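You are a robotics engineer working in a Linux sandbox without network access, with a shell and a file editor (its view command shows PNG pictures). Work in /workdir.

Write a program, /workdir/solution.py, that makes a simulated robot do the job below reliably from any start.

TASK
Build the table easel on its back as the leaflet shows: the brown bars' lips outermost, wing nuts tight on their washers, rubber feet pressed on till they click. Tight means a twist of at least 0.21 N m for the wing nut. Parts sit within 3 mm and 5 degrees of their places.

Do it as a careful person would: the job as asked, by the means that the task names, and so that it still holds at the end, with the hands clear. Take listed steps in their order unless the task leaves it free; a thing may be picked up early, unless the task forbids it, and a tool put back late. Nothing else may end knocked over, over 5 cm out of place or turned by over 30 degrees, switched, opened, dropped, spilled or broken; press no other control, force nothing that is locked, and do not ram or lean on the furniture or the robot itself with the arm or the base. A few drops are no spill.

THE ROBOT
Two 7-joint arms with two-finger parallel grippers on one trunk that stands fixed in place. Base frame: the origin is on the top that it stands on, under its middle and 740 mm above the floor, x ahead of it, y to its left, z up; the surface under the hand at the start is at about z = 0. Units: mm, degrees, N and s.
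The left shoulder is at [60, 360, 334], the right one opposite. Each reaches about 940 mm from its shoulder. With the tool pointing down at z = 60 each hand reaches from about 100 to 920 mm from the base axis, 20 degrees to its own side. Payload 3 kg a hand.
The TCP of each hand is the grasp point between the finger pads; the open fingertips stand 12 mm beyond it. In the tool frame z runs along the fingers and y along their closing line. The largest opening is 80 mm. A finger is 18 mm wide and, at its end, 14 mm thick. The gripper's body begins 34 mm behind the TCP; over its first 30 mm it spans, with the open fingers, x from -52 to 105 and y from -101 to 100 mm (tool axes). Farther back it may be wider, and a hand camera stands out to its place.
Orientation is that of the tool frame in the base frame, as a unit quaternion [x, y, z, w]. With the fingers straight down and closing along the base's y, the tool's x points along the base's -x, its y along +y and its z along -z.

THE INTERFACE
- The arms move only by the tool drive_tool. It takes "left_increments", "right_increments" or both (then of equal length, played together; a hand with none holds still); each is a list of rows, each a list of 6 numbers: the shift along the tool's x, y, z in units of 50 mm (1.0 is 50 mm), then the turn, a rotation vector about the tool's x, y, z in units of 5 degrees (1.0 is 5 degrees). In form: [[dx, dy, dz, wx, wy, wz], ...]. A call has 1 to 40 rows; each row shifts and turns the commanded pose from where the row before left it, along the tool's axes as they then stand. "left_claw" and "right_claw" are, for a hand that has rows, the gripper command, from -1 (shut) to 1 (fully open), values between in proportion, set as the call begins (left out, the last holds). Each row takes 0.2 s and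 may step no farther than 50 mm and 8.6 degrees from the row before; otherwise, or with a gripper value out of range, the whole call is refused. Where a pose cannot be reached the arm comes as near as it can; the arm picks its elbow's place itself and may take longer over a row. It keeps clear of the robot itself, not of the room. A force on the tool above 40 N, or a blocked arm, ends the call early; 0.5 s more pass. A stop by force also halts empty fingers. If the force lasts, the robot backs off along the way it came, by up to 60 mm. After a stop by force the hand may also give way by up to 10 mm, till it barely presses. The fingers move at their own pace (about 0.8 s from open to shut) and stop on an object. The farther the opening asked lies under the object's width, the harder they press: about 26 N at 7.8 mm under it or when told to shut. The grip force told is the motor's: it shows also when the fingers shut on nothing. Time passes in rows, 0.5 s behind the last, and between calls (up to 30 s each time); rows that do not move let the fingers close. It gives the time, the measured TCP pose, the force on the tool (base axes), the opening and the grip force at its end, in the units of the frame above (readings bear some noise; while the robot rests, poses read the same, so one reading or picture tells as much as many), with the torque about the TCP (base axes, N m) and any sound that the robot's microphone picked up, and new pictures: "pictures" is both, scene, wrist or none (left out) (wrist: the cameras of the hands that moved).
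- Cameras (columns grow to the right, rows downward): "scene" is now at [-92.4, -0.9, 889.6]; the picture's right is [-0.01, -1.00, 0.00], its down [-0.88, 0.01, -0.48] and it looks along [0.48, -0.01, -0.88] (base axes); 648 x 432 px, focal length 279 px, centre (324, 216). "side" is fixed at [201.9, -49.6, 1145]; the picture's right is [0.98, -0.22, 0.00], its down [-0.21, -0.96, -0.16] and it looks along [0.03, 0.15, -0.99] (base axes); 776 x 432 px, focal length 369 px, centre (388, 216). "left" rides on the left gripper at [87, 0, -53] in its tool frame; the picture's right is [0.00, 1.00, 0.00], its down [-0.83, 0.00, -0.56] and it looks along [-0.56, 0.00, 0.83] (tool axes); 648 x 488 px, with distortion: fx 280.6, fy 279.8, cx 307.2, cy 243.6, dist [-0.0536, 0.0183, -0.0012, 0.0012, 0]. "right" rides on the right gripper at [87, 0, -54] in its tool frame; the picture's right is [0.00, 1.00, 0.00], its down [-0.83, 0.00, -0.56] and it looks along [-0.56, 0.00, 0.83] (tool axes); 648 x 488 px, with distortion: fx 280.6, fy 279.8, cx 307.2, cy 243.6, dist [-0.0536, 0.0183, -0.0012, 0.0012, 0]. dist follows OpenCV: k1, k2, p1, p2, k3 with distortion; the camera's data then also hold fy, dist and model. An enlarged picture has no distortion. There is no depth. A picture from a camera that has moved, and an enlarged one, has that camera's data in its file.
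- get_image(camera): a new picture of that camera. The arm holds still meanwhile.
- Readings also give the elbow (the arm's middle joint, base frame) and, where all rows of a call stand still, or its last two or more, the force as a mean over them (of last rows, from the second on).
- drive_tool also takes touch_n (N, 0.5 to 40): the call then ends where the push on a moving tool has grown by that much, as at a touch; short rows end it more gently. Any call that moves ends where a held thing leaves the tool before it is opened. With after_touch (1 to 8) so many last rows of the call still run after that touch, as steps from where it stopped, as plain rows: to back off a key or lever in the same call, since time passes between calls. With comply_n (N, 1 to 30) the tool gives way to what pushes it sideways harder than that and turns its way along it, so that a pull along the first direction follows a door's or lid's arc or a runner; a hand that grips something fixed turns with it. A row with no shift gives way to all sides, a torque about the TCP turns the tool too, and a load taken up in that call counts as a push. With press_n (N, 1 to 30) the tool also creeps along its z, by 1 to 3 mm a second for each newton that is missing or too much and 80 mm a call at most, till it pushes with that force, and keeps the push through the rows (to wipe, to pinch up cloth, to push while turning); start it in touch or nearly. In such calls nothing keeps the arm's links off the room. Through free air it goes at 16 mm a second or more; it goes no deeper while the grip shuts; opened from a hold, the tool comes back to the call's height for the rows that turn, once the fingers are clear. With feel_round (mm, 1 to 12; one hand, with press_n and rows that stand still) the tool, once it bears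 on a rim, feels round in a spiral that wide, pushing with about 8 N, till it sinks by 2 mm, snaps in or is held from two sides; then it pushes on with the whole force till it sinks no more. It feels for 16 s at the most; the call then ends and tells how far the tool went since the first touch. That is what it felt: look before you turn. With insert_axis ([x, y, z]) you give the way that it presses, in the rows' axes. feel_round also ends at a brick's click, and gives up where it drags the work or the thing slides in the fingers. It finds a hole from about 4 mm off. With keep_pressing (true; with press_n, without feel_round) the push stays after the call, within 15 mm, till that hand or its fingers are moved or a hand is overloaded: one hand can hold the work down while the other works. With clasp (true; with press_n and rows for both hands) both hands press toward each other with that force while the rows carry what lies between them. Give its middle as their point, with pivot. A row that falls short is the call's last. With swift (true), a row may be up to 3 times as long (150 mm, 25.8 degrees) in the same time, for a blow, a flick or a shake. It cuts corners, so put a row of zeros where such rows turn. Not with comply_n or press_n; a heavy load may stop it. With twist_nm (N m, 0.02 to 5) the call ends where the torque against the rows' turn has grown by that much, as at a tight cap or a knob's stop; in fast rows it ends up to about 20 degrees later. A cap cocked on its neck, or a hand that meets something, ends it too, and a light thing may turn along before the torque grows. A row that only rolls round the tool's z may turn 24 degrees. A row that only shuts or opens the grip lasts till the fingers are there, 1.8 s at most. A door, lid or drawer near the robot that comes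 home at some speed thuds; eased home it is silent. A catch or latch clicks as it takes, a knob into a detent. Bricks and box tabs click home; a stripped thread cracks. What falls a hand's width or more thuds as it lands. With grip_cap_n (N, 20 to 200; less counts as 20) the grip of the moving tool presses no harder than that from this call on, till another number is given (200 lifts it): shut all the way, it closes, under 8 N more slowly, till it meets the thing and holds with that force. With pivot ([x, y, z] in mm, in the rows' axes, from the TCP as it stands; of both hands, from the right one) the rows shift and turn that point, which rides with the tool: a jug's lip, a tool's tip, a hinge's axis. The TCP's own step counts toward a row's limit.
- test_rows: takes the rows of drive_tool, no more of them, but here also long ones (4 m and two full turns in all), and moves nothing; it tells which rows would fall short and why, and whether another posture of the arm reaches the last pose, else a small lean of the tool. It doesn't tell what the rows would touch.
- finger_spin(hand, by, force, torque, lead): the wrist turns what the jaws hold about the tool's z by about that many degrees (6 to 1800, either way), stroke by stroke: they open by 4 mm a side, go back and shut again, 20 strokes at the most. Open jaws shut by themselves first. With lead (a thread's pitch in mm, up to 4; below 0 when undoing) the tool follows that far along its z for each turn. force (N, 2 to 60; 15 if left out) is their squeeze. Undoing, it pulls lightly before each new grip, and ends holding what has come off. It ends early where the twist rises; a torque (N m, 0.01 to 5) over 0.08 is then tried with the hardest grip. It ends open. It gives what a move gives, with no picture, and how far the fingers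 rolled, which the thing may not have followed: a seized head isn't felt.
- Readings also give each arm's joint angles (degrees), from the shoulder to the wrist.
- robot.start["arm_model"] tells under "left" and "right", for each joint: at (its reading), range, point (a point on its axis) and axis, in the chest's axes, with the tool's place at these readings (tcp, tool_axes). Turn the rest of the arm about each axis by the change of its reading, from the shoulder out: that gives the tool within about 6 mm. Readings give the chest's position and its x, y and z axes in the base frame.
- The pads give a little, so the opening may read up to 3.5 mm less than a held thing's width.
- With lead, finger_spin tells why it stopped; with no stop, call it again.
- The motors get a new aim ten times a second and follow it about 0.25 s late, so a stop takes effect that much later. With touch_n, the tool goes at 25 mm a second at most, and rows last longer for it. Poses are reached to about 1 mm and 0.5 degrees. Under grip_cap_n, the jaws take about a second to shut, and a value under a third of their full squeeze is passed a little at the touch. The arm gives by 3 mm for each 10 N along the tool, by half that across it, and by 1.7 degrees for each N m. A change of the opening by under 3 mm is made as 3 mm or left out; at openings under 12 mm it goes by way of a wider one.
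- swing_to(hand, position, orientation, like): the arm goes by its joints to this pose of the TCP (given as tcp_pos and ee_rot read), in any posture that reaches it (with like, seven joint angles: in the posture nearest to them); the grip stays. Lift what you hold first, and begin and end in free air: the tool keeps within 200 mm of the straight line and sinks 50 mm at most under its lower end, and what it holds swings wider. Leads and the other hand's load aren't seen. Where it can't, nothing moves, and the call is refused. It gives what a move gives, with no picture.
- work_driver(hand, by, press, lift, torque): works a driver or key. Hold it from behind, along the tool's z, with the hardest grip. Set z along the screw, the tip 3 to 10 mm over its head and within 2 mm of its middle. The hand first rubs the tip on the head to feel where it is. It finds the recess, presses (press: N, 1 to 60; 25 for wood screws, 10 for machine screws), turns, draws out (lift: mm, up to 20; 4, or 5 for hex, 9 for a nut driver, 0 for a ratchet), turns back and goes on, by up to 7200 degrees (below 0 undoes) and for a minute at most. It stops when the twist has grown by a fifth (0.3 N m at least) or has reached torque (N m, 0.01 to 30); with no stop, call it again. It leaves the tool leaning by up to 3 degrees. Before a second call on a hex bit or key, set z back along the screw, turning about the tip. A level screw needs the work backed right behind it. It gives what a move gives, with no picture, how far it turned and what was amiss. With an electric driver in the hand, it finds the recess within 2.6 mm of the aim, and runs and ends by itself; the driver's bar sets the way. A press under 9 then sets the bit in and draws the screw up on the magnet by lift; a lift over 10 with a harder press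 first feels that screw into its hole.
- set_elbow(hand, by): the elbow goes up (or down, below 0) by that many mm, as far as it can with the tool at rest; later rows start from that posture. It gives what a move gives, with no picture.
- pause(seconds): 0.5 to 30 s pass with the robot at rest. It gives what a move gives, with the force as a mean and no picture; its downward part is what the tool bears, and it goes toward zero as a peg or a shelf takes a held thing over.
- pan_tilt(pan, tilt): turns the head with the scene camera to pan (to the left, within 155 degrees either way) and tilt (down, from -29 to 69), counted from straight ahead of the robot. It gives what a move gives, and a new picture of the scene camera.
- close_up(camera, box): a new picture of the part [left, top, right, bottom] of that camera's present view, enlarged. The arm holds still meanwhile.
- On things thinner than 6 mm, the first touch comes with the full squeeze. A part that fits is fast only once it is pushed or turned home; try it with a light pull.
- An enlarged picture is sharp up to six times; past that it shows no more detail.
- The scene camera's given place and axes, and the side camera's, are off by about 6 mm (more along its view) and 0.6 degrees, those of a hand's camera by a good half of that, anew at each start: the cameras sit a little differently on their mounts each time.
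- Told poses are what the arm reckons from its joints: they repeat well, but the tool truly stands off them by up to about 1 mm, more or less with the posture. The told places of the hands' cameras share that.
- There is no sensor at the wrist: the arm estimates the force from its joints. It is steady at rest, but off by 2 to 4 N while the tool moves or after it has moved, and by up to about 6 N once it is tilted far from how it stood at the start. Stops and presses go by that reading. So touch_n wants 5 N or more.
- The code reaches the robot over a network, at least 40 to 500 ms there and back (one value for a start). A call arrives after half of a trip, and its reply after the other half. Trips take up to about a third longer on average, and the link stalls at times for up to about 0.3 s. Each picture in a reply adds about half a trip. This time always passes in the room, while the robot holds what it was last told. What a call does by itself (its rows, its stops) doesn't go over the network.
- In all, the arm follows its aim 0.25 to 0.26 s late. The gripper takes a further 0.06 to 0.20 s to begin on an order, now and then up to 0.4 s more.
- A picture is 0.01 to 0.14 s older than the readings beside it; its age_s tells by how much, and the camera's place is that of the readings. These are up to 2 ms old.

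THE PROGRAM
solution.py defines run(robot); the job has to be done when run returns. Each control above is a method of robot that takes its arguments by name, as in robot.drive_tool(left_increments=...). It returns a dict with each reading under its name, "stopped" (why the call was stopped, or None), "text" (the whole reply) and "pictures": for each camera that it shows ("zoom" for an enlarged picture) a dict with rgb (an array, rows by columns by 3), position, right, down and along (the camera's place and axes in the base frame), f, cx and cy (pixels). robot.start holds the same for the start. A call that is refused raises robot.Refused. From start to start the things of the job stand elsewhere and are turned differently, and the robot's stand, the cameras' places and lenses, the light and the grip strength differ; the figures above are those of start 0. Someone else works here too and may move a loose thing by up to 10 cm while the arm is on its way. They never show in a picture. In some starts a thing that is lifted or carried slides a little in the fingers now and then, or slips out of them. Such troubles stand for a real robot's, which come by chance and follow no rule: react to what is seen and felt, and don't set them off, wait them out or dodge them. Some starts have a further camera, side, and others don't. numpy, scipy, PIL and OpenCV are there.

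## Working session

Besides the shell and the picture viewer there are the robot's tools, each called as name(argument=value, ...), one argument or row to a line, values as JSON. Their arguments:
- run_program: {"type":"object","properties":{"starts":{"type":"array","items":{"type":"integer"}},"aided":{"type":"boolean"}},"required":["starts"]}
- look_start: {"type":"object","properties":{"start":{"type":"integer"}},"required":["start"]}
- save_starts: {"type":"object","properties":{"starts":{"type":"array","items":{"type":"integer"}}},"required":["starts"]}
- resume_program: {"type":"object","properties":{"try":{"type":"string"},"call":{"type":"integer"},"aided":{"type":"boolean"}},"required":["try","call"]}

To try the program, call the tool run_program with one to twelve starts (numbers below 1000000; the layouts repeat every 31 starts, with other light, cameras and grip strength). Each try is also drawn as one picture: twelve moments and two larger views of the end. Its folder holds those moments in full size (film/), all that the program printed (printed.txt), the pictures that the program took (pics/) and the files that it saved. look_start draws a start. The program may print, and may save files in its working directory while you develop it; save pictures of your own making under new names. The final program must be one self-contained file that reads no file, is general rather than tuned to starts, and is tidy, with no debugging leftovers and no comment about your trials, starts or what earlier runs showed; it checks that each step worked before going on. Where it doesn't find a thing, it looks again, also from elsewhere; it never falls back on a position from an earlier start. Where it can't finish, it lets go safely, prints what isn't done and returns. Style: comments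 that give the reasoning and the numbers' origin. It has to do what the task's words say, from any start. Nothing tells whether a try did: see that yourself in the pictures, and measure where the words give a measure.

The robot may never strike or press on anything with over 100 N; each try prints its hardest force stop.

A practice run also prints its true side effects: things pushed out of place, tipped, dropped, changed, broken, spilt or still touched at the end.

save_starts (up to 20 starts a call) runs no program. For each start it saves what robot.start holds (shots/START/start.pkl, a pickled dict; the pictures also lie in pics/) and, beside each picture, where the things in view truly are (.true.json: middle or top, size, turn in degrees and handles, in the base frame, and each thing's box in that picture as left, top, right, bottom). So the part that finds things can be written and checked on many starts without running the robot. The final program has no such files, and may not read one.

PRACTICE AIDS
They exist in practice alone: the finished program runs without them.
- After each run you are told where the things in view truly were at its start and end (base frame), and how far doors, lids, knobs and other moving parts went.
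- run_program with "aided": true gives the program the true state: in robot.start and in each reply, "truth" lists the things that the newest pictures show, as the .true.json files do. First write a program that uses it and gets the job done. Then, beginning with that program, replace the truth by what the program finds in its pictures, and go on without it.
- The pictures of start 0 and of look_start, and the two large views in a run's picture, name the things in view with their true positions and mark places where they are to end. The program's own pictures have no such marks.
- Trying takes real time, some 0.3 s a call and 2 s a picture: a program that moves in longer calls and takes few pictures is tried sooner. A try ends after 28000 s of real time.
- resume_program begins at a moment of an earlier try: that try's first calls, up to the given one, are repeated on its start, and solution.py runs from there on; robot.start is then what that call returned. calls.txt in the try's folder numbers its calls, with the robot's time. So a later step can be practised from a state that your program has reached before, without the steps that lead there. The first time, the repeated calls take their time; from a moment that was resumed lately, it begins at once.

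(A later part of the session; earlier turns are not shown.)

```bash
cd /workdir && cat src/g_bench.py
```

```text
# ---------------------------------------------------------------- what lies where

# Each hand surveys from 400 mm up, over the leaflets. Tilted by 27 degrees at x = 380, its camera sees the table
# from the robot's plinths to the wall; the second row of stations is for what the fingers or a leaflet hid.
STATIONS = [(380, {"left": (560, 330, 100), "right": (-130, -360, -590, -800)}),
            (540, {"right": (-245, -475, -705, -15), "left": (215, 445)})]
LIKELY = 0.55       # a lower score is not taken for a part
CELL = 4
GRID = np.dstack([*np.indices(MAP_SIZE // CELL), np.zeros(MAP_SIZE // CELL)]) * CELL + (*MAP_CORNER + CELL / 2, 0)
ROBOT_FEET = [lathe([(r + 2, 0), (r + 2, z + r)], shift(x, y)) for x, y, z, r in np.vstack([PLINTHS, POST[:2]])]
LEVELS = (0, BOARD_TOP, PLY, FRAME_TOP, FRAME_TOP + PLY, BAR_TOP)      # on which a small part can lie


def bears(beds, point, within):
    """Whether the map of heights beds has this point's level somewhere so near to it."""
    return (abs(beds.height(point + lathe([(within, 0), (within / 3, 0)], sides=8)) - point[2]) < 1.5).any()


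def footprint(solids, grow=0, size=GRID.shape[:2]):
    return stencil(size, [(corners[:, :2] - MAP_CORNER) / CELL - 0.5 for corners in solids], grow)


def chart(mat, parts, sights):
    """The lasting obstacles, and the mask of the table, from the cells where the mat and where parts were seen.

    sights lists, for each picture, the camera's place and the cells in view.
    """
    labels, _ = ndimage.label(cv2.morphologyEx(mat, cv2.MORPH_OPEN, disc(4)))
    wide = np.isin(labels, 1 + np.flatnonzero(np.bincount(labels.ravel())[1:] > 1500))
    table = stencil(mat.shape, [np.argwhere(wide)])
    far, left = GRID[table > 0].max(0)[:2]
    tall = [np.array([(-1, 0, 0, far)]), np.array([(0, -1, 0, left)])]      # the walls, a little beyond the mat

    # A leaflet is a rectangle without mat that has mat before it and beside it.
    covered, size = 1 - mat, (120, 150)
    origin = shift(*MAP_CORNER + (35 * CELL, 75 * CELL))
    for _ in range(3):
        found = []
        for yaw in range(-30, 31, 2):
            T = origin @ turn("z", yaw)
            inside = footprint([carry(T, TENT)], size=size)
            beside = footprint([carry(T, block(-14, 90, -224, 224, 0, 0))], size=size) > inside
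            score, at = slide(np.pad(covered, ((0, 0), (0, 75)), constant_values=1), inside, beside)
            found.append((score, shift(*at * CELL) @ T))
        score, T = max(found, key=lambda find: find[0])
        note("tent", round(score, 2), T[:2, 3], heading(T[:, 0]))  #DBG
        if score < 0.68:
            break
        tall.append(ConvexHull(carry(T, TENT)).equations)
        covered[footprint([carry(T, TENT)], 3) > 0] = 0
    # Whatever else hides the mat, the robot's own feet aside, is taken to be about as high as it is wide.
    # That does not go for cells that no picture showed, as behind a leaflet.
    clutter = covered & cv2.erode(table, disc(2)) & ~parts & ~footprint(ROBOT_FEET, 8)
    cells = np.nonzero(clutter)
    clutter[cells] = np.any([in_view[cells] & ~np.any([hidden(eye, GRID[cells], faces - (0, 0, 0, 15)) for faces in tall[2:]], 0)
                             for eye, in_view in sights], 0)
    heights = np.zeros(mat.shape, np.uint8)
    for radius, height in ((0, 22), (4, 60), (7, 150), (23, 255)):
        heights[cv2.dilate(cv2.erode(clutter, disc(radius)), disc(1.4 * radius + 1)) > 0] = height
    return Space(heights.repeat(CELL, 0).repeat(CELL, 1), tall).plus(ROBOT_FEET), table.repeat(CELL, 0).repeat(CELL, 1)


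class Part:
    def __init__(self, kind, shape, T, score=1.0):
        self.kind, self.shape, self.T, self.score = kind, shape, T, score

    def at(self, T):
        return Part(self.kind, self.shape, T, self.score)

    @property
    def middle(self):
        return carry(self.T, self.shape.middle)

    @property
    def solids(self):
        return self.shape.at(self.T)

    @property
    def floor(self):
        return carry(self.T, self.shape.corners)[:, 2].min()

    @property
    def rolled(self):
        """Whether this is a stick that does not lie on its broad side."""
        return self.kind in STICKS and abs(roll_of(self.T)) > 25

    @property
    def sure(self):
        """True parts score from 0.78, shiny ones and a half-built easel from 0.68; a paint pan up to 0.72 as a foot."""
        return self.score > (0.66 if self.kind in ("washer", "nut") or self.shape is not SHAPES[self.kind] else 0.76)

    def pieces(self, *inks):
        return [solid for solid, ink in zip(self.solids, self.shape.inks) if ink in inks]


class Bench:
    """What is known of the table: the lasting obstacles and the loose parts."""

    def __init__(self, link):
        self.arms = link.arms
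        self.parts, self.kit = [], dict(KIT)    # kit counts what should lie about
        self.shapes = dict(SHAPES)              # the frame's grows as the easel is built
        self.table, self.board_way = None, np.zeros(2)
        self.mat_seen, self.parts_seen = np.zeros((2, *GRID.shape[:2]), np.uint8)
        self.sights = []
        # Till the first survey, anything ahead may be as tall as a leaflet.
        self.room = Space().plus([np.array(block(350, 850, -1100, 1100, 0, 255))])

    def of_kind(self, kind):
        return [part for part in self.parts if part.kind == kind]

    def lacks(self, kind):
        return sum(part.sure for part in self.of_kind(kind)) < self.kit.get(kind, 0)

    def solids(self, without=()):
        return [solid for part in self.parts if part not in without for solid in part.solids]

    def space(self, *without):
        return self.room.plus(self.solids(without))

    def on_table(self, points):
        cells = np.clip((points[:, :2] - MAP_CORNER).astype(int), 0, MAP_SIZE - 1)
        return self.table[cells[:, 0], cells[:, 1]].all()

    def supports(self, view, point, kind, beds):
        """Where a part that shows at this point may rest; a small one on its perch, or on any of the levels in beds."""
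        def at(level):
            return view.ground(view.project(point), level + SHAPES[kind].middle[2]) - (0, 0, SHAPES[kind].middle[2])

        if kind not in SMALL:
            return [np.r_[point[:2], 0]]
        if kind == "washer" and any(norm(carry(board.T, PERCHES) - at(PERCH_TOP)).min() < 10 for board in self.of_kind("board")):
            return [at(PERCH_TOP)]
        return [at(level) for level in LEVELS if bears(beds, at(level), 12)] or [at(0)]

    def make_out(self, view, shapes, point, reach, others):
        """The Part of one of these shapes that a close view shows near point, among the other parts; or None."""
        def sighted(rest):
            seen = identify(view, shapes, rest, reach, beds)
            # Seen from one side, a small part fits about as well at a level where nothing is under it.
            afloat = seen.kind in SMALL and rest[2] in LEVELS and not bears(beds, (*carry(seen.T, shapes[seen.kind].middle)[:2], rest[2]), 4)
            return seen._replace(score=seen.score - 0.2 * afloat)

        kind, solids = next(iter(shapes)), [solid for part in others for solid in part.pieces("wood", "board")]
        beds = Space().plus(solids, 0)
        view.known = [solid for part in others if part.kind in WOOD for solid in part.solids]
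        if kind in SMALL:
            view.screens = [ConvexHull(solid).equations + (0, 0, 0, 0.5) for solid in solids
                            if norm(np.clip(point, solid.min(0), solid.max(0)) - point) < 60]
        seen = max(map(sighted, self.supports(view, point, kind, beds)), key=lambda seen: seen.score)
        tag(view, "clue", kinds=list(shapes), point=point, reach=reach, kind=seen.kind, T0=seen.T, T1=seen.T, score=seen.score, count=len(self.shapes["frame"].solids))  #DBG
        note("seen", list(shapes), np.round(point), round(reach), seen.kind, round(seen.score, 2), *([] if seen.T is None else [round(lean(seen.T)), seen.T[:3, 3], round(heading(seen.T[:, 2]))]), level=1 if seen.score > 0.4 else 2)  #DBG
        if seen.score < LIKELY:
            return None
        T = seen.T
        if seen.kind == "board":
            # The board's outline is the same end for end; the washers show on which side the perches are.
            def washers(T):
                spots = carry(T, PERCHES[:, None] + [(6, 0, 1.6), (-6, 0, 1.6)])
                return sample(view.inked("grey"), view.project(spots)).sum() + 0.3 * T[:2, 0] @ self.board_way
            T = max((T, T @ turn("z", 180)), key=washers)
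            self.board_way = T[:2, 0]
        elif seen.kind == "washer":
            T = flat(*T[:3, 3], heading(self.board_way))
        return Part(seen.kind, self.shapes[seen.kind], T, seen.score)

    def candidates(self, ink, radius, least):
        """The shapes, by kind, that a blob of this ink and radius may show at least this share of."""
        return {kind: shape for kind, shape in self.shapes.items()
                if shape.colour == ink and (self.lacks(kind) or kind == "foot")
                and (least if kind in STICKS else 0.45) < radius / shape.radius < (2.2 if kind in WOOD else 1.9)}

    def scan(self, arm, within, least):
        """Take in the whole view, and look closely at each unknown blob within that far to the side."""
        view, tried = arm.look(), []
        if arm.mat is None:
            arm.mat = view.mat = mat_colour(view.rgb)
            if arm.mat is None:
                return
        tag(view, "station")  #DBG
        for _ in range(40):
            sure = [part for part in self.parts if part.sure]
            beds = [solid for part in sure for solid in part.pieces("wood", "pale")]
            known = [solid for part in sure if part.kind != "board" for solid in part.pieces(None, "hole", "steel", "grey", "brass", "black")]
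            # A small part that has fallen may lie on wood.
            strays = [SHAPES[kind].colour for kind in SMALL if self.lacks(kind) and self.table is not None]
            for ink, blob in clues(view, known, beds, strays):
                outline = view.ground(np.argwhere(blob)[:, ::-1], 10)
                centre, radius = cv2.minEnclosingCircle(outline[:, :2].astype(np.float32))
                # The height of a small part is not known before the board is.
                shapes = self.candidates(ink, radius, least) if ink in ("board", "wood") or least < 0.5 or not self.lacks("board") else None
                if shapes and abs(centre[1] - view.T[1, 3]) < within and all(norm(np.subtract(centre, c)) > 3 for c in tried):
                    break
            else:
                break
            tried.append(centre)
            unseen = max(max(shape.radius for shape in shapes.values()) - radius, 0)
            close = arm.look((*centre, 10), radius + 15 + unseen)
            close.blob = outline
            part = self.make_out(close, shapes, (*centre, 10), 8 + max(radius / 2, unseen), sure)
            if part and (part.sure or not view.paint(beds)[blob > 0].any()):
                rivals = [other for other in self.parts if other.shape.colour == part.shape.colour
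                          and norm(other.middle - part.middle) < max(10, 0 if other.sure else part.shape.radius / 3)]
                if all(part.score > other.score for other in rivals):
                    self.parts = [other for other in self.parts if other not in rivals] + [part]
        pixels = view.project(GRID)
        in_view = view.inside(pixels) & (sample(view.paint(view.hiders, 5), pixels) == 0)
        self.sights.append((view.T[:3, 3], in_view))
        self.mat_seen |= (sample(cv2.erode(view.inked("mat"), disc(1)), pixels) > 0.5) & in_view
        self.parts_seen |= footprint([solid for part in self.parts if part.sure for solid in part.solids], 4)

    def redraw(self):
        self.room, self.table = chart(self.mat_seen, self.parts_seen | footprint(self.solids(), 4), self.sights)

    def survey(self):
        """Look over the whole table afresh, till the kit is complete."""
        space = self.space()
        self.parts, self.sights, self.mat_seen[:], self.parts_seen[:] = [], [], 0, 0
        for arm in self.arms.values():
            arm.go(at_least(arm.aim, 400))
        for row, (x, stations) in enumerate(STATIONS):
            for hand, y in [(hand, y) for hand in stations for y in stations[hand]]:
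                # Stations at the right end are left out where no mat has been seen so far out.
                on_table = y > -500 or self.mat_seen[GRID[..., 1] < y + 100].sum() > 100
                plan = on_table and (row == 0 or any(map(self.lacks, KIT))) and space.plan(hand, [down((x, y, 400), 180, 27)])
                if plan:
                    arm = self.arms[hand]
                    arm.travel(space, plan)
                    if arm.mount is MOUNT:
                        arm.calibrate()
                    self.scan(arm, 260, 0.25 if row else 0.5)
            self.redraw()
            space = self.space()
            if not any(map(self.lacks, KIT)):
                break

    def overlook(self, point, heights):
        """Bring an empty hand to where its camera looks down on a point. Gives that arm, or None."""
        space = self.space()
        hands = sorted((hand for hand in HANDS if self.arms[hand].load is None), key=lambda hand: norm(SHOULDER[hand] - point))
        poses = [down((x, point[1], z), 180, 27) for z in heights for x in (point[0] + 60, 380)]
        plan = next(filter(None, (space.plan(hand, [T]) for T in poses if space.takes(raised(T, -CRUISE), 80) for hand in hands)), None)
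        if plan:
            self.arms[plan.hand].travel(space, plan)
            self.arms[plan.hand].grip(80)
        return plan and self.arms[plan.hand]

    def search(self, point):
        """Look again from above at everything within 150 mm of this point, and from elsewhere if something is missing."""
        stale = [part for part in self.parts if norm((part.middle - point)[:2]) < 150]
        held = [arm.load.kind for arm in self.arms.values() if arm.load]
        for step in ((0, 0, 0), (70, 110, 0), (70, -110, 0)):
            arm = self.overlook(np.add(point, step), (260, 330, 400))
            if arm:
                self.parts = [part for part in self.parts if part not in stale or part.kind == "frame"]
                for frame in set(stale) & set(self.parts):
                    with suppress(Trouble):     # it is then dropped, and the scan finds it
                        self.measure(arm, frame)
                stale = []
                self.scan(arm, 400, 0.25)
                if not any(self.lacks(kind) for kind in KIT if kind not in held):
                    break
        self.redraw()

    def measure(self, arm, part, view=None):
        """Look again where a part lies. Raises Trouble if it is gone."""
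        view = view or arm.look(part.middle, part.shape.radius + 15)
        others = [other for other in self.parts if other is not part and other.sure]
        seen = None if part.kind in WOOD else self.make_out(view, {part.kind: part.shape}, part.middle, 15, others)
        T, support = refine(view, part.shape, part.T, np.array([10, 10, 0, 0, 0, 3.0]))
        if part.kind in WOOD:
            # Shadows and a grazing view cost the easel up to half of its edges; a wrong fit would also have moved it.
            least = 0.7 if part.kind in STICKS else 0.42 if norm(untwist(inv(part.T) @ T)) < 4 else 0.56
            tag(view, "locate", kind=part.kind, T0=part.T, T1=T, score=support, count=len(part.shape.solids))  #DBG
            note("locate", part.kind, "%.2f" % support, carry(T, part.shape.middle) - part.middle)  #DBG
            seen = (Part(part.kind, part.shape, T, max(part.score, 0.8)) if support > least
                    else self.make_out(view, {part.kind: part.shape}, part.middle, 15, others))
        elif support > 0.7 and seen and seen.score < part.score - 0.05 and abs(lean(seen.T) - lean(part.T)) > 20:
            seen = part.at(T)       # a poorer view does not overrule how it was seen to lie
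        if not seen or (part.kind == "foot" and not seen.sure):
            self.parts.remove(part)
            raise Trouble(f"the {part.kind} was not where it had been", part.middle)
        part.T, part.score = seen.T, seen.score

    def locate(self, arm, part, view=None):
        """As measure, and raises Trouble if the plans made for the part are void."""
        before = part.at(part.T)
        self.measure(arm, part, view)
        if norm(part.middle - before.middle) > 15 or abs(lean(part.T) - lean(before.T)) > 20:
            raise Trouble(f"the {part.kind} had been moved")
```

```bash
cd /workdir && cat src/d_view.py
```

```text
# ---------------------------------------------------------------- pictures

def ramp(value, low, high):
    return np.clip((value - low) / (high - low), 0, 1)


def disc(radius):
    return cv2.getStructuringElement(cv2.MORPH_ELLIPSE, (2 * int(radius) + 1,) * 2)


def stencil(shape, outlines, grow=0):
    """A mask with the hull of each set of (row, column) points filled in."""
    mask = np.zeros(shape, np.uint8)
    for points in outlines:
        hull = cv2.convexHull((np.clip(points[:, ::-1], -1e4, 1e4) * 8).round().astype(np.int32))
        cv2.fillConvexPoly(mask, hull, 1, shift=3)
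    return cv2.dilate(mask, disc(grow)) if grow else mask


def sample(image, pixels):
    grid = np.asarray(pixels, np.float32).reshape(len(pixels), -1, 2)
    found = cv2.remap(np.asarray(image, np.float32), grid, None, cv2.INTER_LINEAR, borderMode=cv2.BORDER_REPLICATE)
    return found.reshape(np.shape(pixels)[:-1] + image.shape[2:])


def tints(rgb):
    """Red and blue against green, as logarithms, so that shade does not change them."""
    log = np.log(rgb + 8.0)
    return log[..., 0] - log[..., 1], log[..., 2] - log[..., 1], log[..., 1]


def mat_colour(rgb):
    """The tints of the green mat in this camera: the yardstick for its colour cast."""
    red, blue, light = tints(cv2.blur(rgb, (5, 5)).astype(np.float32))
    green = (red + blue < -0.15) & (red < -0.04) & (blue < 0.03)
    if green.mean() < 0.03:
        return None
    return np.array([np.median(tint[green]) for tint in (red, blue, light)])


MOUNT = shift(86.65, 0, -53) @ turn("y", -34.18) @ turn("z", 90)       # where a hand's camera is told to sit


class View:
    """An enlarged picture from a hand's camera, with the camera's pose and the hand that hides part of it."""

    def __init__(self, picture, tcp, opening, mount, mat, load):
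        self.rgb = picture["rgb"][..., :3].astype(np.float32)
        self.size = np.array(self.rgb.shape[1::-1])
        # The camera's data count from a pixel's corner, OpenCV from its middle.
        self.f, self.centre = picture["f"], np.array([picture["cx"], picture["cy"]]) - 0.5
        # The camera's axes are given in more digits than the tool's; its place strays from the tool's by 1 mm.
        self.tool = shift(*tcp)
        axes = np.c_[picture["right"], picture["down"], picture["along"]]
        self.tool[:3, :3] = Rotation.from_matrix(axes @ MOUNT[:3, :3].T).as_matrix()
        self.T, self.opening, self.mat = self.tool @ mount, opening, mat
        self.hide(load)
        self.known, self.screens = [], []   # the wood that is known to lie there; the faces of solids that may be in front
        self.blob = None                    # points on the table that outline what is sought
        self.inked = lru_cache(None)(lambda name: self.ink(cv2.GaussianBlur(self.rgb, (0, 0), 0.8), name))

    def hide(self, load):
        """Say what the hand holds, if that counts as in the way."""
        self.hiders = [carry(self.tool, solid) for solid in hand_solids(self.opening) + (load.solids if load else [])]

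    def project(self, points):
        p = carry(inv(self.T), points)
        return p[..., :2] / np.maximum(p[..., 2:], 1) * self.f + self.centre

    def ground(self, pixels, z):
        """Where the rays through these pixels meet the level z."""
        slope = (np.asarray(pixels, float) - self.centre) / self.f
        rays = np.concatenate([slope, np.ones_like(slope[..., :1])], -1) @ self.T[:3, :3].T
        return self.T[:3, 3] + rays * (z - self.T[2, 3]) / np.minimum(rays[..., 2:], -1e-3)

    def inside(self, pixels, margin=2):
        return ((pixels >= margin) & (pixels <= self.size - 1 - margin)).all(-1)

    def ink(self, rgb, name):
        """How surely (0 to 1) each colour is of this kind, judged against the mat's."""
        red, blue, light = (tint - base for tint, base in zip(tints(rgb), self.mat))
        warmth = red - blue
        if name in ("wood", "brass"):       # both have far more red than blue, but brass is yellower
            yellow = ramp(-red - blue, -0.12, 0.08)
            return ramp(warmth, 0.25, 0.45) * (yellow if name == "brass" else 1 - yellow)
        if name == "warm":                  # brass from afar, blurred with the blue board
            return ramp(warmth, 0.1, 0.3)
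        if name == "mat":
            return ramp(-red, -0.2, -0.1) * ramp(-abs(blue), -0.25, -0.15)
        if name == "board":
            return ramp(-warmth, 0.2, 0.35)
        if name == "black":
            return ramp(red, 0.06, 0.16) * ramp(-abs(warmth - 0.05), -0.32, -0.2) * ramp(-light, 0.1, 0.35)
        # Steel is neutral, and brighter than the mat unless it mirrors the hand; "grey" allows for that.
        neutral = ramp(red, 0.02, 0.12) * ramp(-abs(warmth), -0.32, -0.2)
        return neutral * (ramp(light, -0.1, 0.15) if name == "steel" else ramp(light, -0.9, -0.6))

    def paint(self, solids, grow=0):
        """The mask of these convex solids (corners in the base frame)."""
        return stencil(self.size[::-1], [self.project(corners)[:, ::-1] for corners in solids], grow)


def hidden(eye, points, faces):
    """Which points lie behind or within the convex solid with these faces, as seen from eye."""
    at_eye = faces[:, :3] @ eye + faces[:, 3]
    rate = (points - eye) @ faces[:, :3].T
    with np.errstate(divide="ignore", invalid="ignore"):
        crossing = -at_eye / rate
    enters = np.where(rate < 0, crossing, 0).max(1)
    leaves = np.where(rate > 0, crossing, 1).min(1)
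    return np.minimum(leaves, 1) > enters


def find_edges(view, shape, T, reach):
    """Look across each visible edge of the shape at T, up to reach mm either way.

    Gives the numbers of the shape's points, the pixels where their edges were found, the edges' normals in the
    picture, the mm for each pixel there, and a weight from 0 to 1 for each find.
    """
    eye = carry(inv(T), view.T[:3, 3])
    sight = eye - shape.point
    front_a, front_b = (sight * shape.face_a).sum(1) > 0, (sight * shape.face_b).sum(1) > 0
    ring = shape.solid < 0
    # Besides the outline, a flat top shows against its own flanks, which get less light.
    crease = shape.brim & front_a & front_b
    keep = np.flatnonzero(np.where(ring, front_a, front_a != front_b) | crease)
    points = carry(T, shape.point[keep])
    pixels = view.project(points)
    scale = carry(inv(view.T), points)[:, 2] / view.f
    seen = view.inside(pixels, 4) & (scale > 0)
    for index, faces in enumerate(shape.faces):
        own = (shape.solid[keep] == index) | (ring[keep] & (index == 0))
        seen &= own | ~hidden(eye, shape.point[keep], faces + (0, 0, 0, -0.15))
    for faces in [ConvexHull(corners).equations for corners in view.hiders] + view.screens:
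        seen &= ~hidden(view.T[:3, 3], points, faces)
    keep, points, pixels, scale = keep[seen], points[seen], pixels[seen], scale[seen]
    if len(keep) < 3:
        return keep[:0], pixels[:0], pixels[:0], scale[:0], scale[:0]
    along = view.project(points + 0.1 * shape.along[keep] @ T[:3, :3].T) - pixels
    along /= norm(along)[:, None] + 1e-9
    normal = along[:, ::-1] * (1, -1)
    level = (ring | shape.brim)[keep]
    outward = np.where(level[:, None], shape.face_b[keep], shape.face_a[keep] + shape.face_b[keep])
    outward = view.project(points + 0.1 * outward @ T[:3, :3].T) - pixels
    normal *= np.sign((normal * outward).sum(1) + 1e-12)[:, None]

    stride = np.maximum(reach / scale / 12, 0.6)[:, None]
    steps = np.arange(-15, 16)
    lines = pixels[:, None] + (steps * stride)[..., None] * normal[:, None]
    profile = sum(sample(view.rgb, lines + k * (stride * along)[:, None]) for k in (-1.2, 0, 1.2)) / 3
    before, after = profile[:, :-6], profile[:, 6:]
    contrast = norm(profile[:, 4:-2] - profile[:, 2:-4]) / (norm(profile[:, 3:-3]) + 60)
    # The part's own colour should end at its edge; a hole is darker than what surrounds it.
    darker = np.log((before.sum(-1) + 30) / (after.sum(-1) + 30))
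    right_way = np.full(contrast.shape, 0.5)
    for ink in set(shape.ink[keep]) - {"rim"}:
        rows = shape.ink[keep] == ink
        if ink == "hole":
            right_way[rows] = ramp(np.where(ring[keep][rows, None], darker[rows], -darker[rows]), 0, 0.3)
        elif ink == "pale":
            right_way[rows] = view.ink(before[rows], "wood") * np.maximum(ramp(darker[rows], 0, 0.3), 1 - view.ink(after[rows], "wood"))
        else:
            own = view.ink(before[rows], ink)
            ends = np.maximum(own - view.ink(after[rows], ink), 0) * ~crease[keep][rows, None]
            right_way[rows] = np.maximum(ends, own * ramp(darker[rows], 0, 0.4) * shape.brim[keep][rows, None])
    distance = abs(steps[3:-3]) * stride * scale[:, None] / np.maximum(reach, 1.5 * scale[:, None])
    merit = np.sqrt(contrast) * (0.1 + right_way) * np.exp(-distance ** 2 / 2) * (distance <= 1.01)
    rows = np.arange(len(keep))
    best = np.clip(merit.argmax(1), 1, merit.shape[1] - 2)
    for _ in range(2):
        best = np.clip(best - 1 + contrast[rows[:, None], best[:, None] + (-1, 0, 1)].argmax(1), 1, merit.shape[1] - 2)
    low, mid, high = (contrast[rows, best + k] for k in (-1, 0, 1))
    offset = steps[3:-3][best] + np.clip((high - low) / np.maximum(2 * (2 * mid - low - high), 1e-6), -0.5, 0.5)
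    weight = ramp(mid, 0.015, 0.06) * (0.1 + 0.9 * ramp(right_way[rows, best], 0, 0.5))
    return keep, pixels + offset[:, None] * stride * normal, normal, scale, weight


ON_TABLE = np.array([30, 30, 0, 0, 0, 30.0])


def fit(view, shape, T, give=ON_TABLE, reaches=(5, 3, 1.5, 0.8), axes=np.eye(3)):
    """Move the shape from T till its edges lie on the picture's.

    give: how far it may be off along and about the axes (mm, degrees; 0 holds it).
    Gives the pose, and the share of its visible edges that were found in place.
    """
    start, change = T, np.zeros(6)
    pivot = shift(*T[:3, 3])
    pivot[:3, :3] = axes

    def moved(v):
        return pivot @ twist(v) @ inv(pivot) @ start

    for reach in reaches:
        seen, found, normal, scale, weight = find_edges(view, shape, T, reach)
        if len(seen) < 8:
            return T, 0.0

        def miss(v):
            return ((view.project(carry(moved(v), shape.point[seen])) - found) * normal).sum(1) * scale

        error = miss(change)
        slope = np.stack([(miss(change + 0.01 * unit) - error) / 0.01 * size if size else 0 * error
                          for unit, size in zip(np.eye(6), give)], 1)
        now = np.divide(change, give, out=np.zeros(6), where=np.array(give) > 0)
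        step = np.zeros(6)
        for width in (1.0, 0.6, 0.4, 0.4):
            # Neighbouring edge points err alike, so each counts as uncertain by 0.4 mm.
            trust = weight / (1 + ((error + slope @ step) / np.maximum(width * reach / 2, scale / 2)) ** 2) ** 2 / 0.4 ** 2
            step = -np.linalg.solve((slope.T * trust) @ slope + np.eye(6), (slope.T * trust) @ error + now)
        change = change + step * give
        T = moved(change)
    in_place = ramp(weight, 0, 0.6) * (abs(error + slope @ step) < np.maximum(0.6, 1.1 * scale))
    # A stick's long sides fit wherever it is along its length, so its ends and holes have to fit as well.
    across = shape.slender & (abs(shape.along[seen, 0]) < 0.75)
    return T, float(min(in_place.mean(), in_place[across].mean() + 0.15 if across.sum() > 5 else 1))


# Straight edges of the pad at +y that its camera sees, as (one end, other end, way out of the pad), with
# y counted from the gripping face: two borders with the finger's white shell, and the pad's two ends.
PAD_EDGES = np.array([[(8.6, 9.65, 9), (9, 9.5, -4), (0, 1, 0)], [(7, 8.1, -5.7), (-7, 8.1, -5.7), (0, 1, 0)],
                      [(7.9, 2, 10.67), (7.9, 6.5, 10.67), (0, 0, 1)], [(-8.8, 2, -5.17), (-8.8, 6, -5.25), (0, 0, -1)]])


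def seat_camera(views):
    """How a hand's camera truly sits, from pictures of its own pads; and the share of their edges found."""
    def edges(view):
        lines = PAD_EDGES + np.outer((1, 1, 0), (0, view.opening / 2, 0))
        a, b, out = np.concatenate([lines, lines * (1, -1, 1)]).repeat(8, 0).transpose(1, 0, 2)
        points = a + (b - a) * np.resize(np.linspace(0, 1, 8), len(a))[:, None]
        return [carry(inv(MOUNT), p) for p in (points, points + 0.01 * (b - a), points + out)]

    def pixels(view, points):
        return points[..., :2] / points[..., 2:] * view.f + view.centre

    # First the shift that has dark within the edges and light beyond them.
    ticks = np.arange(-9, 9.1, 0.75)
    trials = np.array(list(itertools.product(ticks, ticks, 2 * ticks)))
    points, _, out = (p[::2] - trials[:, None] for p in edges(views[0]))
    light = np.log(views[0].rgb.sum(-1) + 30)
    step = sample(light, pixels(views[0], out)) - sample(light, pixels(views[0], 2 * points - out))
    change = np.r_[trials[np.minimum(step, 0.6).mean(1).argmax()], 0, 0, 0]
    for reach in (2, 1.2, 0.8):
        finds, weights = [], []
        for view in views:
            points = edges(view)
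            at, along, out = (pixels(view, carry(inv(twist(change)), p)) for p in points)
            normal = (along - at)[:, ::-1] * (1, -1) / norm(along - at)[:, None]
            normal *= np.sign((normal * (out - at)).sum(1))[:, None]
            scale = points[0][:, 2:] / view.f
            steps = np.linspace(-reach, reach, 25) / scale
            profile = sample(view.rgb, at[:, None] + steps[..., None] * normal[:, None]).sum(-1)
            rise = ndimage.gaussian_filter1d(profile, 1.2, order=1, mode="nearest")
            peak = np.maximum(rise - 0.6 * rise.max(1, keepdims=True), 1e-9)
            found = at + ((peak * steps).sum(1) / peak.sum(1))[:, None] * normal
            finds.append((view, points[0], found, normal * scale))
            weights.append(ramp(rise.max(1) * 12 / reach, 20, 60) * view.inside(at, 5))

        def misses(v):
            return np.array([((pixels(view, carry(inv(twist(v)), points)) - found) * normal).sum(1)
                             for view, points, found, normal in finds])

        # The camera may be off by several mm but only 0.25 degrees; an edge point is sure to 0.25 mm.
        change = least_squares(lambda v: np.r_[(misses(v) * weights).ravel() / 0.25, v / (9, 9, 9, 0.25, 0.25, 0.25)],
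                               change, loss="soft_l1").x
    return MOUNT @ twist(change), float(np.mean((abs(misses(change)) < 0.25) & (np.array(weights) > 0.3)))


def slide(image, inside, beside, blind=0):
    """Where the mask inside best covers the image's ink while the mask beside stays off it: score, cell.

    A blind cell counts as a fair match on both sides, so that what is seen decides.
    """
    within, around = image * (1 - blind) + 0.6 * blind, image * (1 - blind) + 0.05 * blind
    kernel = np.dstack([inside / max(inside.sum(), 1), beside / -max(float(beside.sum()), 1)])
    scores = cv2.matchTemplate(np.dstack([within, around]).astype(np.float32), kernel.astype(np.float32), cv2.TM_CCORR)
    return float(scores.max()), np.array(np.unravel_index(scores.argmax(), scores.shape))


def spot(view, shape, poses, reach):
    """Slide the shape's outline, in each pose, up to reach mm over the table. Gives (score, pose) for each."""
    level = carry(poses[0], shape.corners)[:, 2].mean()
    shadows = np.array([view.ground(view.project(carry(T, shape.corners)), level)[:, :2] for T in poses])
    low, high = shadows.min((0, 1)), shadows.max((0, 1))
    cell = max((high - low).max() / 80, reach / 100)
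    size, spare = ((high - low) / cell).astype(int) + 10, int(reach / cell)
    grid = np.dstack([*np.indices(size + 2 * spare) - 5 - spare, np.zeros(size + 2 * spare)]) * cell + (*low, level)
    pixels = view.project(grid)
    width = (int(np.clip(np.median(norm(pixels[1:] - pixels[:-1])), 1, 15)),) * 2
    image = sample(cv2.blur(view.inked(shape.colour), width), pixels)
    blind = (~view.inside(pixels) | (sample(view.paint(view.hiders), pixels) > 0)).astype(np.float32)
    if shape.colour == "wood":      # an end may lie under the robot's white plinth, behind a leaflet or on other wood
        blind = np.maximum(blind, sample(np.maximum(cv2.blur(view.inked("steel"), width), view.paint(view.known)), pixels))
    if view.blob is not None:       # a neighbour of the same colour counts for less
        image *= 0.55 + 0.45 * stencil(image.shape, [(view.blob[:, :2] - grid[0, 0, :2]) / cell], 4 / cell)
    found = []
    for T, shadow in zip(poses, shadows):
        inside = stencil(size, np.split((shadow - low) / cell + 5, np.cumsum([len(s) for s in shape.solids])[:-1]))
        score, at = slide(image, inside, cv2.dilate(inside, disc(3)) - inside, blind)
        found.append((score, shift(*(at - spare) * cell) @ T))
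    return found


def bedded(shape, T, beds):
    """A stick's pose once it has settled on the map of heights beds, where its middle is lowest."""
    way = flat(*carry(T, shape.middle)[:2], 0, heading(T[:, 0]))
    x = np.linspace(-1, 1, 60) * (shape.radius - 8)
    under = beds.height(carry(way, np.outer(x, (1, 0, 0))))
    rise, pitch = min(((under + np.tan(np.radians(pitch)) * x).max() + abs(pitch) / 100, pitch) for pitch in np.arange(-20, 20.1, 0.5))
    return way @ shift(z=rise) @ turn("y", pitch) @ shape.resting(turn("x", roll_of(T)))


def refine(view, shape, T, give):
    """As fit, from a rough pose; a stick is tried from three places along its length, and may lean if it is off the mat."""
    size = min(shape.radius / 8, 5)
    if shape.slender and carry(T, shape.middle)[2] > carry(shape.resting(turn("x", roll_of(T))), shape.middle)[2] + 1:
        give = give + (0, 0, 2, 1, 1, 0)
    return max((fit(view, shape, T @ shift(x), give, (size, size * 0.6, size * 0.4, 0.7))
                for x in ((0, -6, 6) if shape.slender else (0,))), key=lambda fitted: fitted[1])


Sighting = namedtuple("Sighting", "score kind T")


def identify(view, shapes, point, reach, beds):
    """Which of the shapes (by kind) best explains the picture near point (on what it rests on), and how it lies.

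    The score is 1 for a flawless match.
    """
    best = Sighting(0, None, None)
    for rank, (kind, shape) in itertools.product(range(4), shapes.items()):
        if rank >= len(RESTS[kind]) or (rank and kind in WOOD and best.score > 0.76):
            continue
        rest = shape.resting(RESTS[kind][rank])
        round_ = kind in ("washer", "foot") and lean(rest) % 180 < 1
        yaws = np.arange(0, 360, 360 if round_ else 3 if shape.radius > 40 else 10)
        found = spot(view, shape, [flat(*point, yaw) @ rest for yaw in yaws], reach)
        scores = np.array([score for score, _ in found])
        # Many parts have nearly the same outline end for end; their edges and holes decide.
        for index in {scores.argmax(), (scores - (abs(wrap(yaws - yaws[scores.argmax()])) < 150)).argmax()}:
            outline, T = found[index]
            if outline > max(0.35, 2 * best.score - 1):
                for _ in range(2 * shape.slender):
                    if abs(bedded(shape, T, beds) - T).max() > 0.5:
                        outline, T = spot(view, shape, [bedded(shape, T, beds)], 20)[0]
                T, support = refine(view, shape, T, ON_TABLE * (1, 1, 1, 1, 1, not round_))
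                note("   try", kind, round(lean(rest)), "%.2f %.2f" % (outline, support), level=2)  #DBG
                best = max(best, Sighting((outline + support) / 2, kind, T), key=lambda s: s.score)
    return best


# The ink by which a part of each colour is noticed: on the mat or the board, and on wood.
CLUE_INKS = {"board": ("board", None), "wood": ("wood", None), "brass": ("warm", "brass"), "black": ("black", "black"), "grey": ("steel", "steel")}


def clues(view, known, beds, strays):
    """Blobs of a part's colour, other than the known solids: (colour, mask), largest first.

    They lie on the mat or the board; those of the colours in strays also on the solids in beds.
    """
    masked, wood = view.paint(known, 3) | view.paint(view.hiders, 4), view.paint(beds, 3)
    ground = np.maximum(view.inked("mat"), view.inked("board"))
    found = []
    for colour, (ink, ink_on_wood) in CLUE_INKS.items():
        on_wood = view.inked(ink_on_wood) if ink_on_wood and colour in strays else 0
        mask = cv2.morphologyEx((np.where(wood, on_wood, view.inked(ink)) > 0.5) * (1 - masked), cv2.MORPH_OPEN, disc(1))
        labels, _ = ndimage.label(mask, np.ones((3, 3)))
        for index in np.flatnonzero(np.bincount(labels.ravel())[1:] >= 14) + 1:
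            blob = (labels == index).astype(np.uint8)
            around = (cv2.dilate(blob, disc(5)) > cv2.dilate(blob, disc(2))) & ((masked | wood) == 0)
            if wood[blob > 0].any() or (around.any() and ground[around].mean() > 0.55):
                found.append((colour, blob))
    return sorted(found, key=lambda clue: -int(clue[1].sum()))
```

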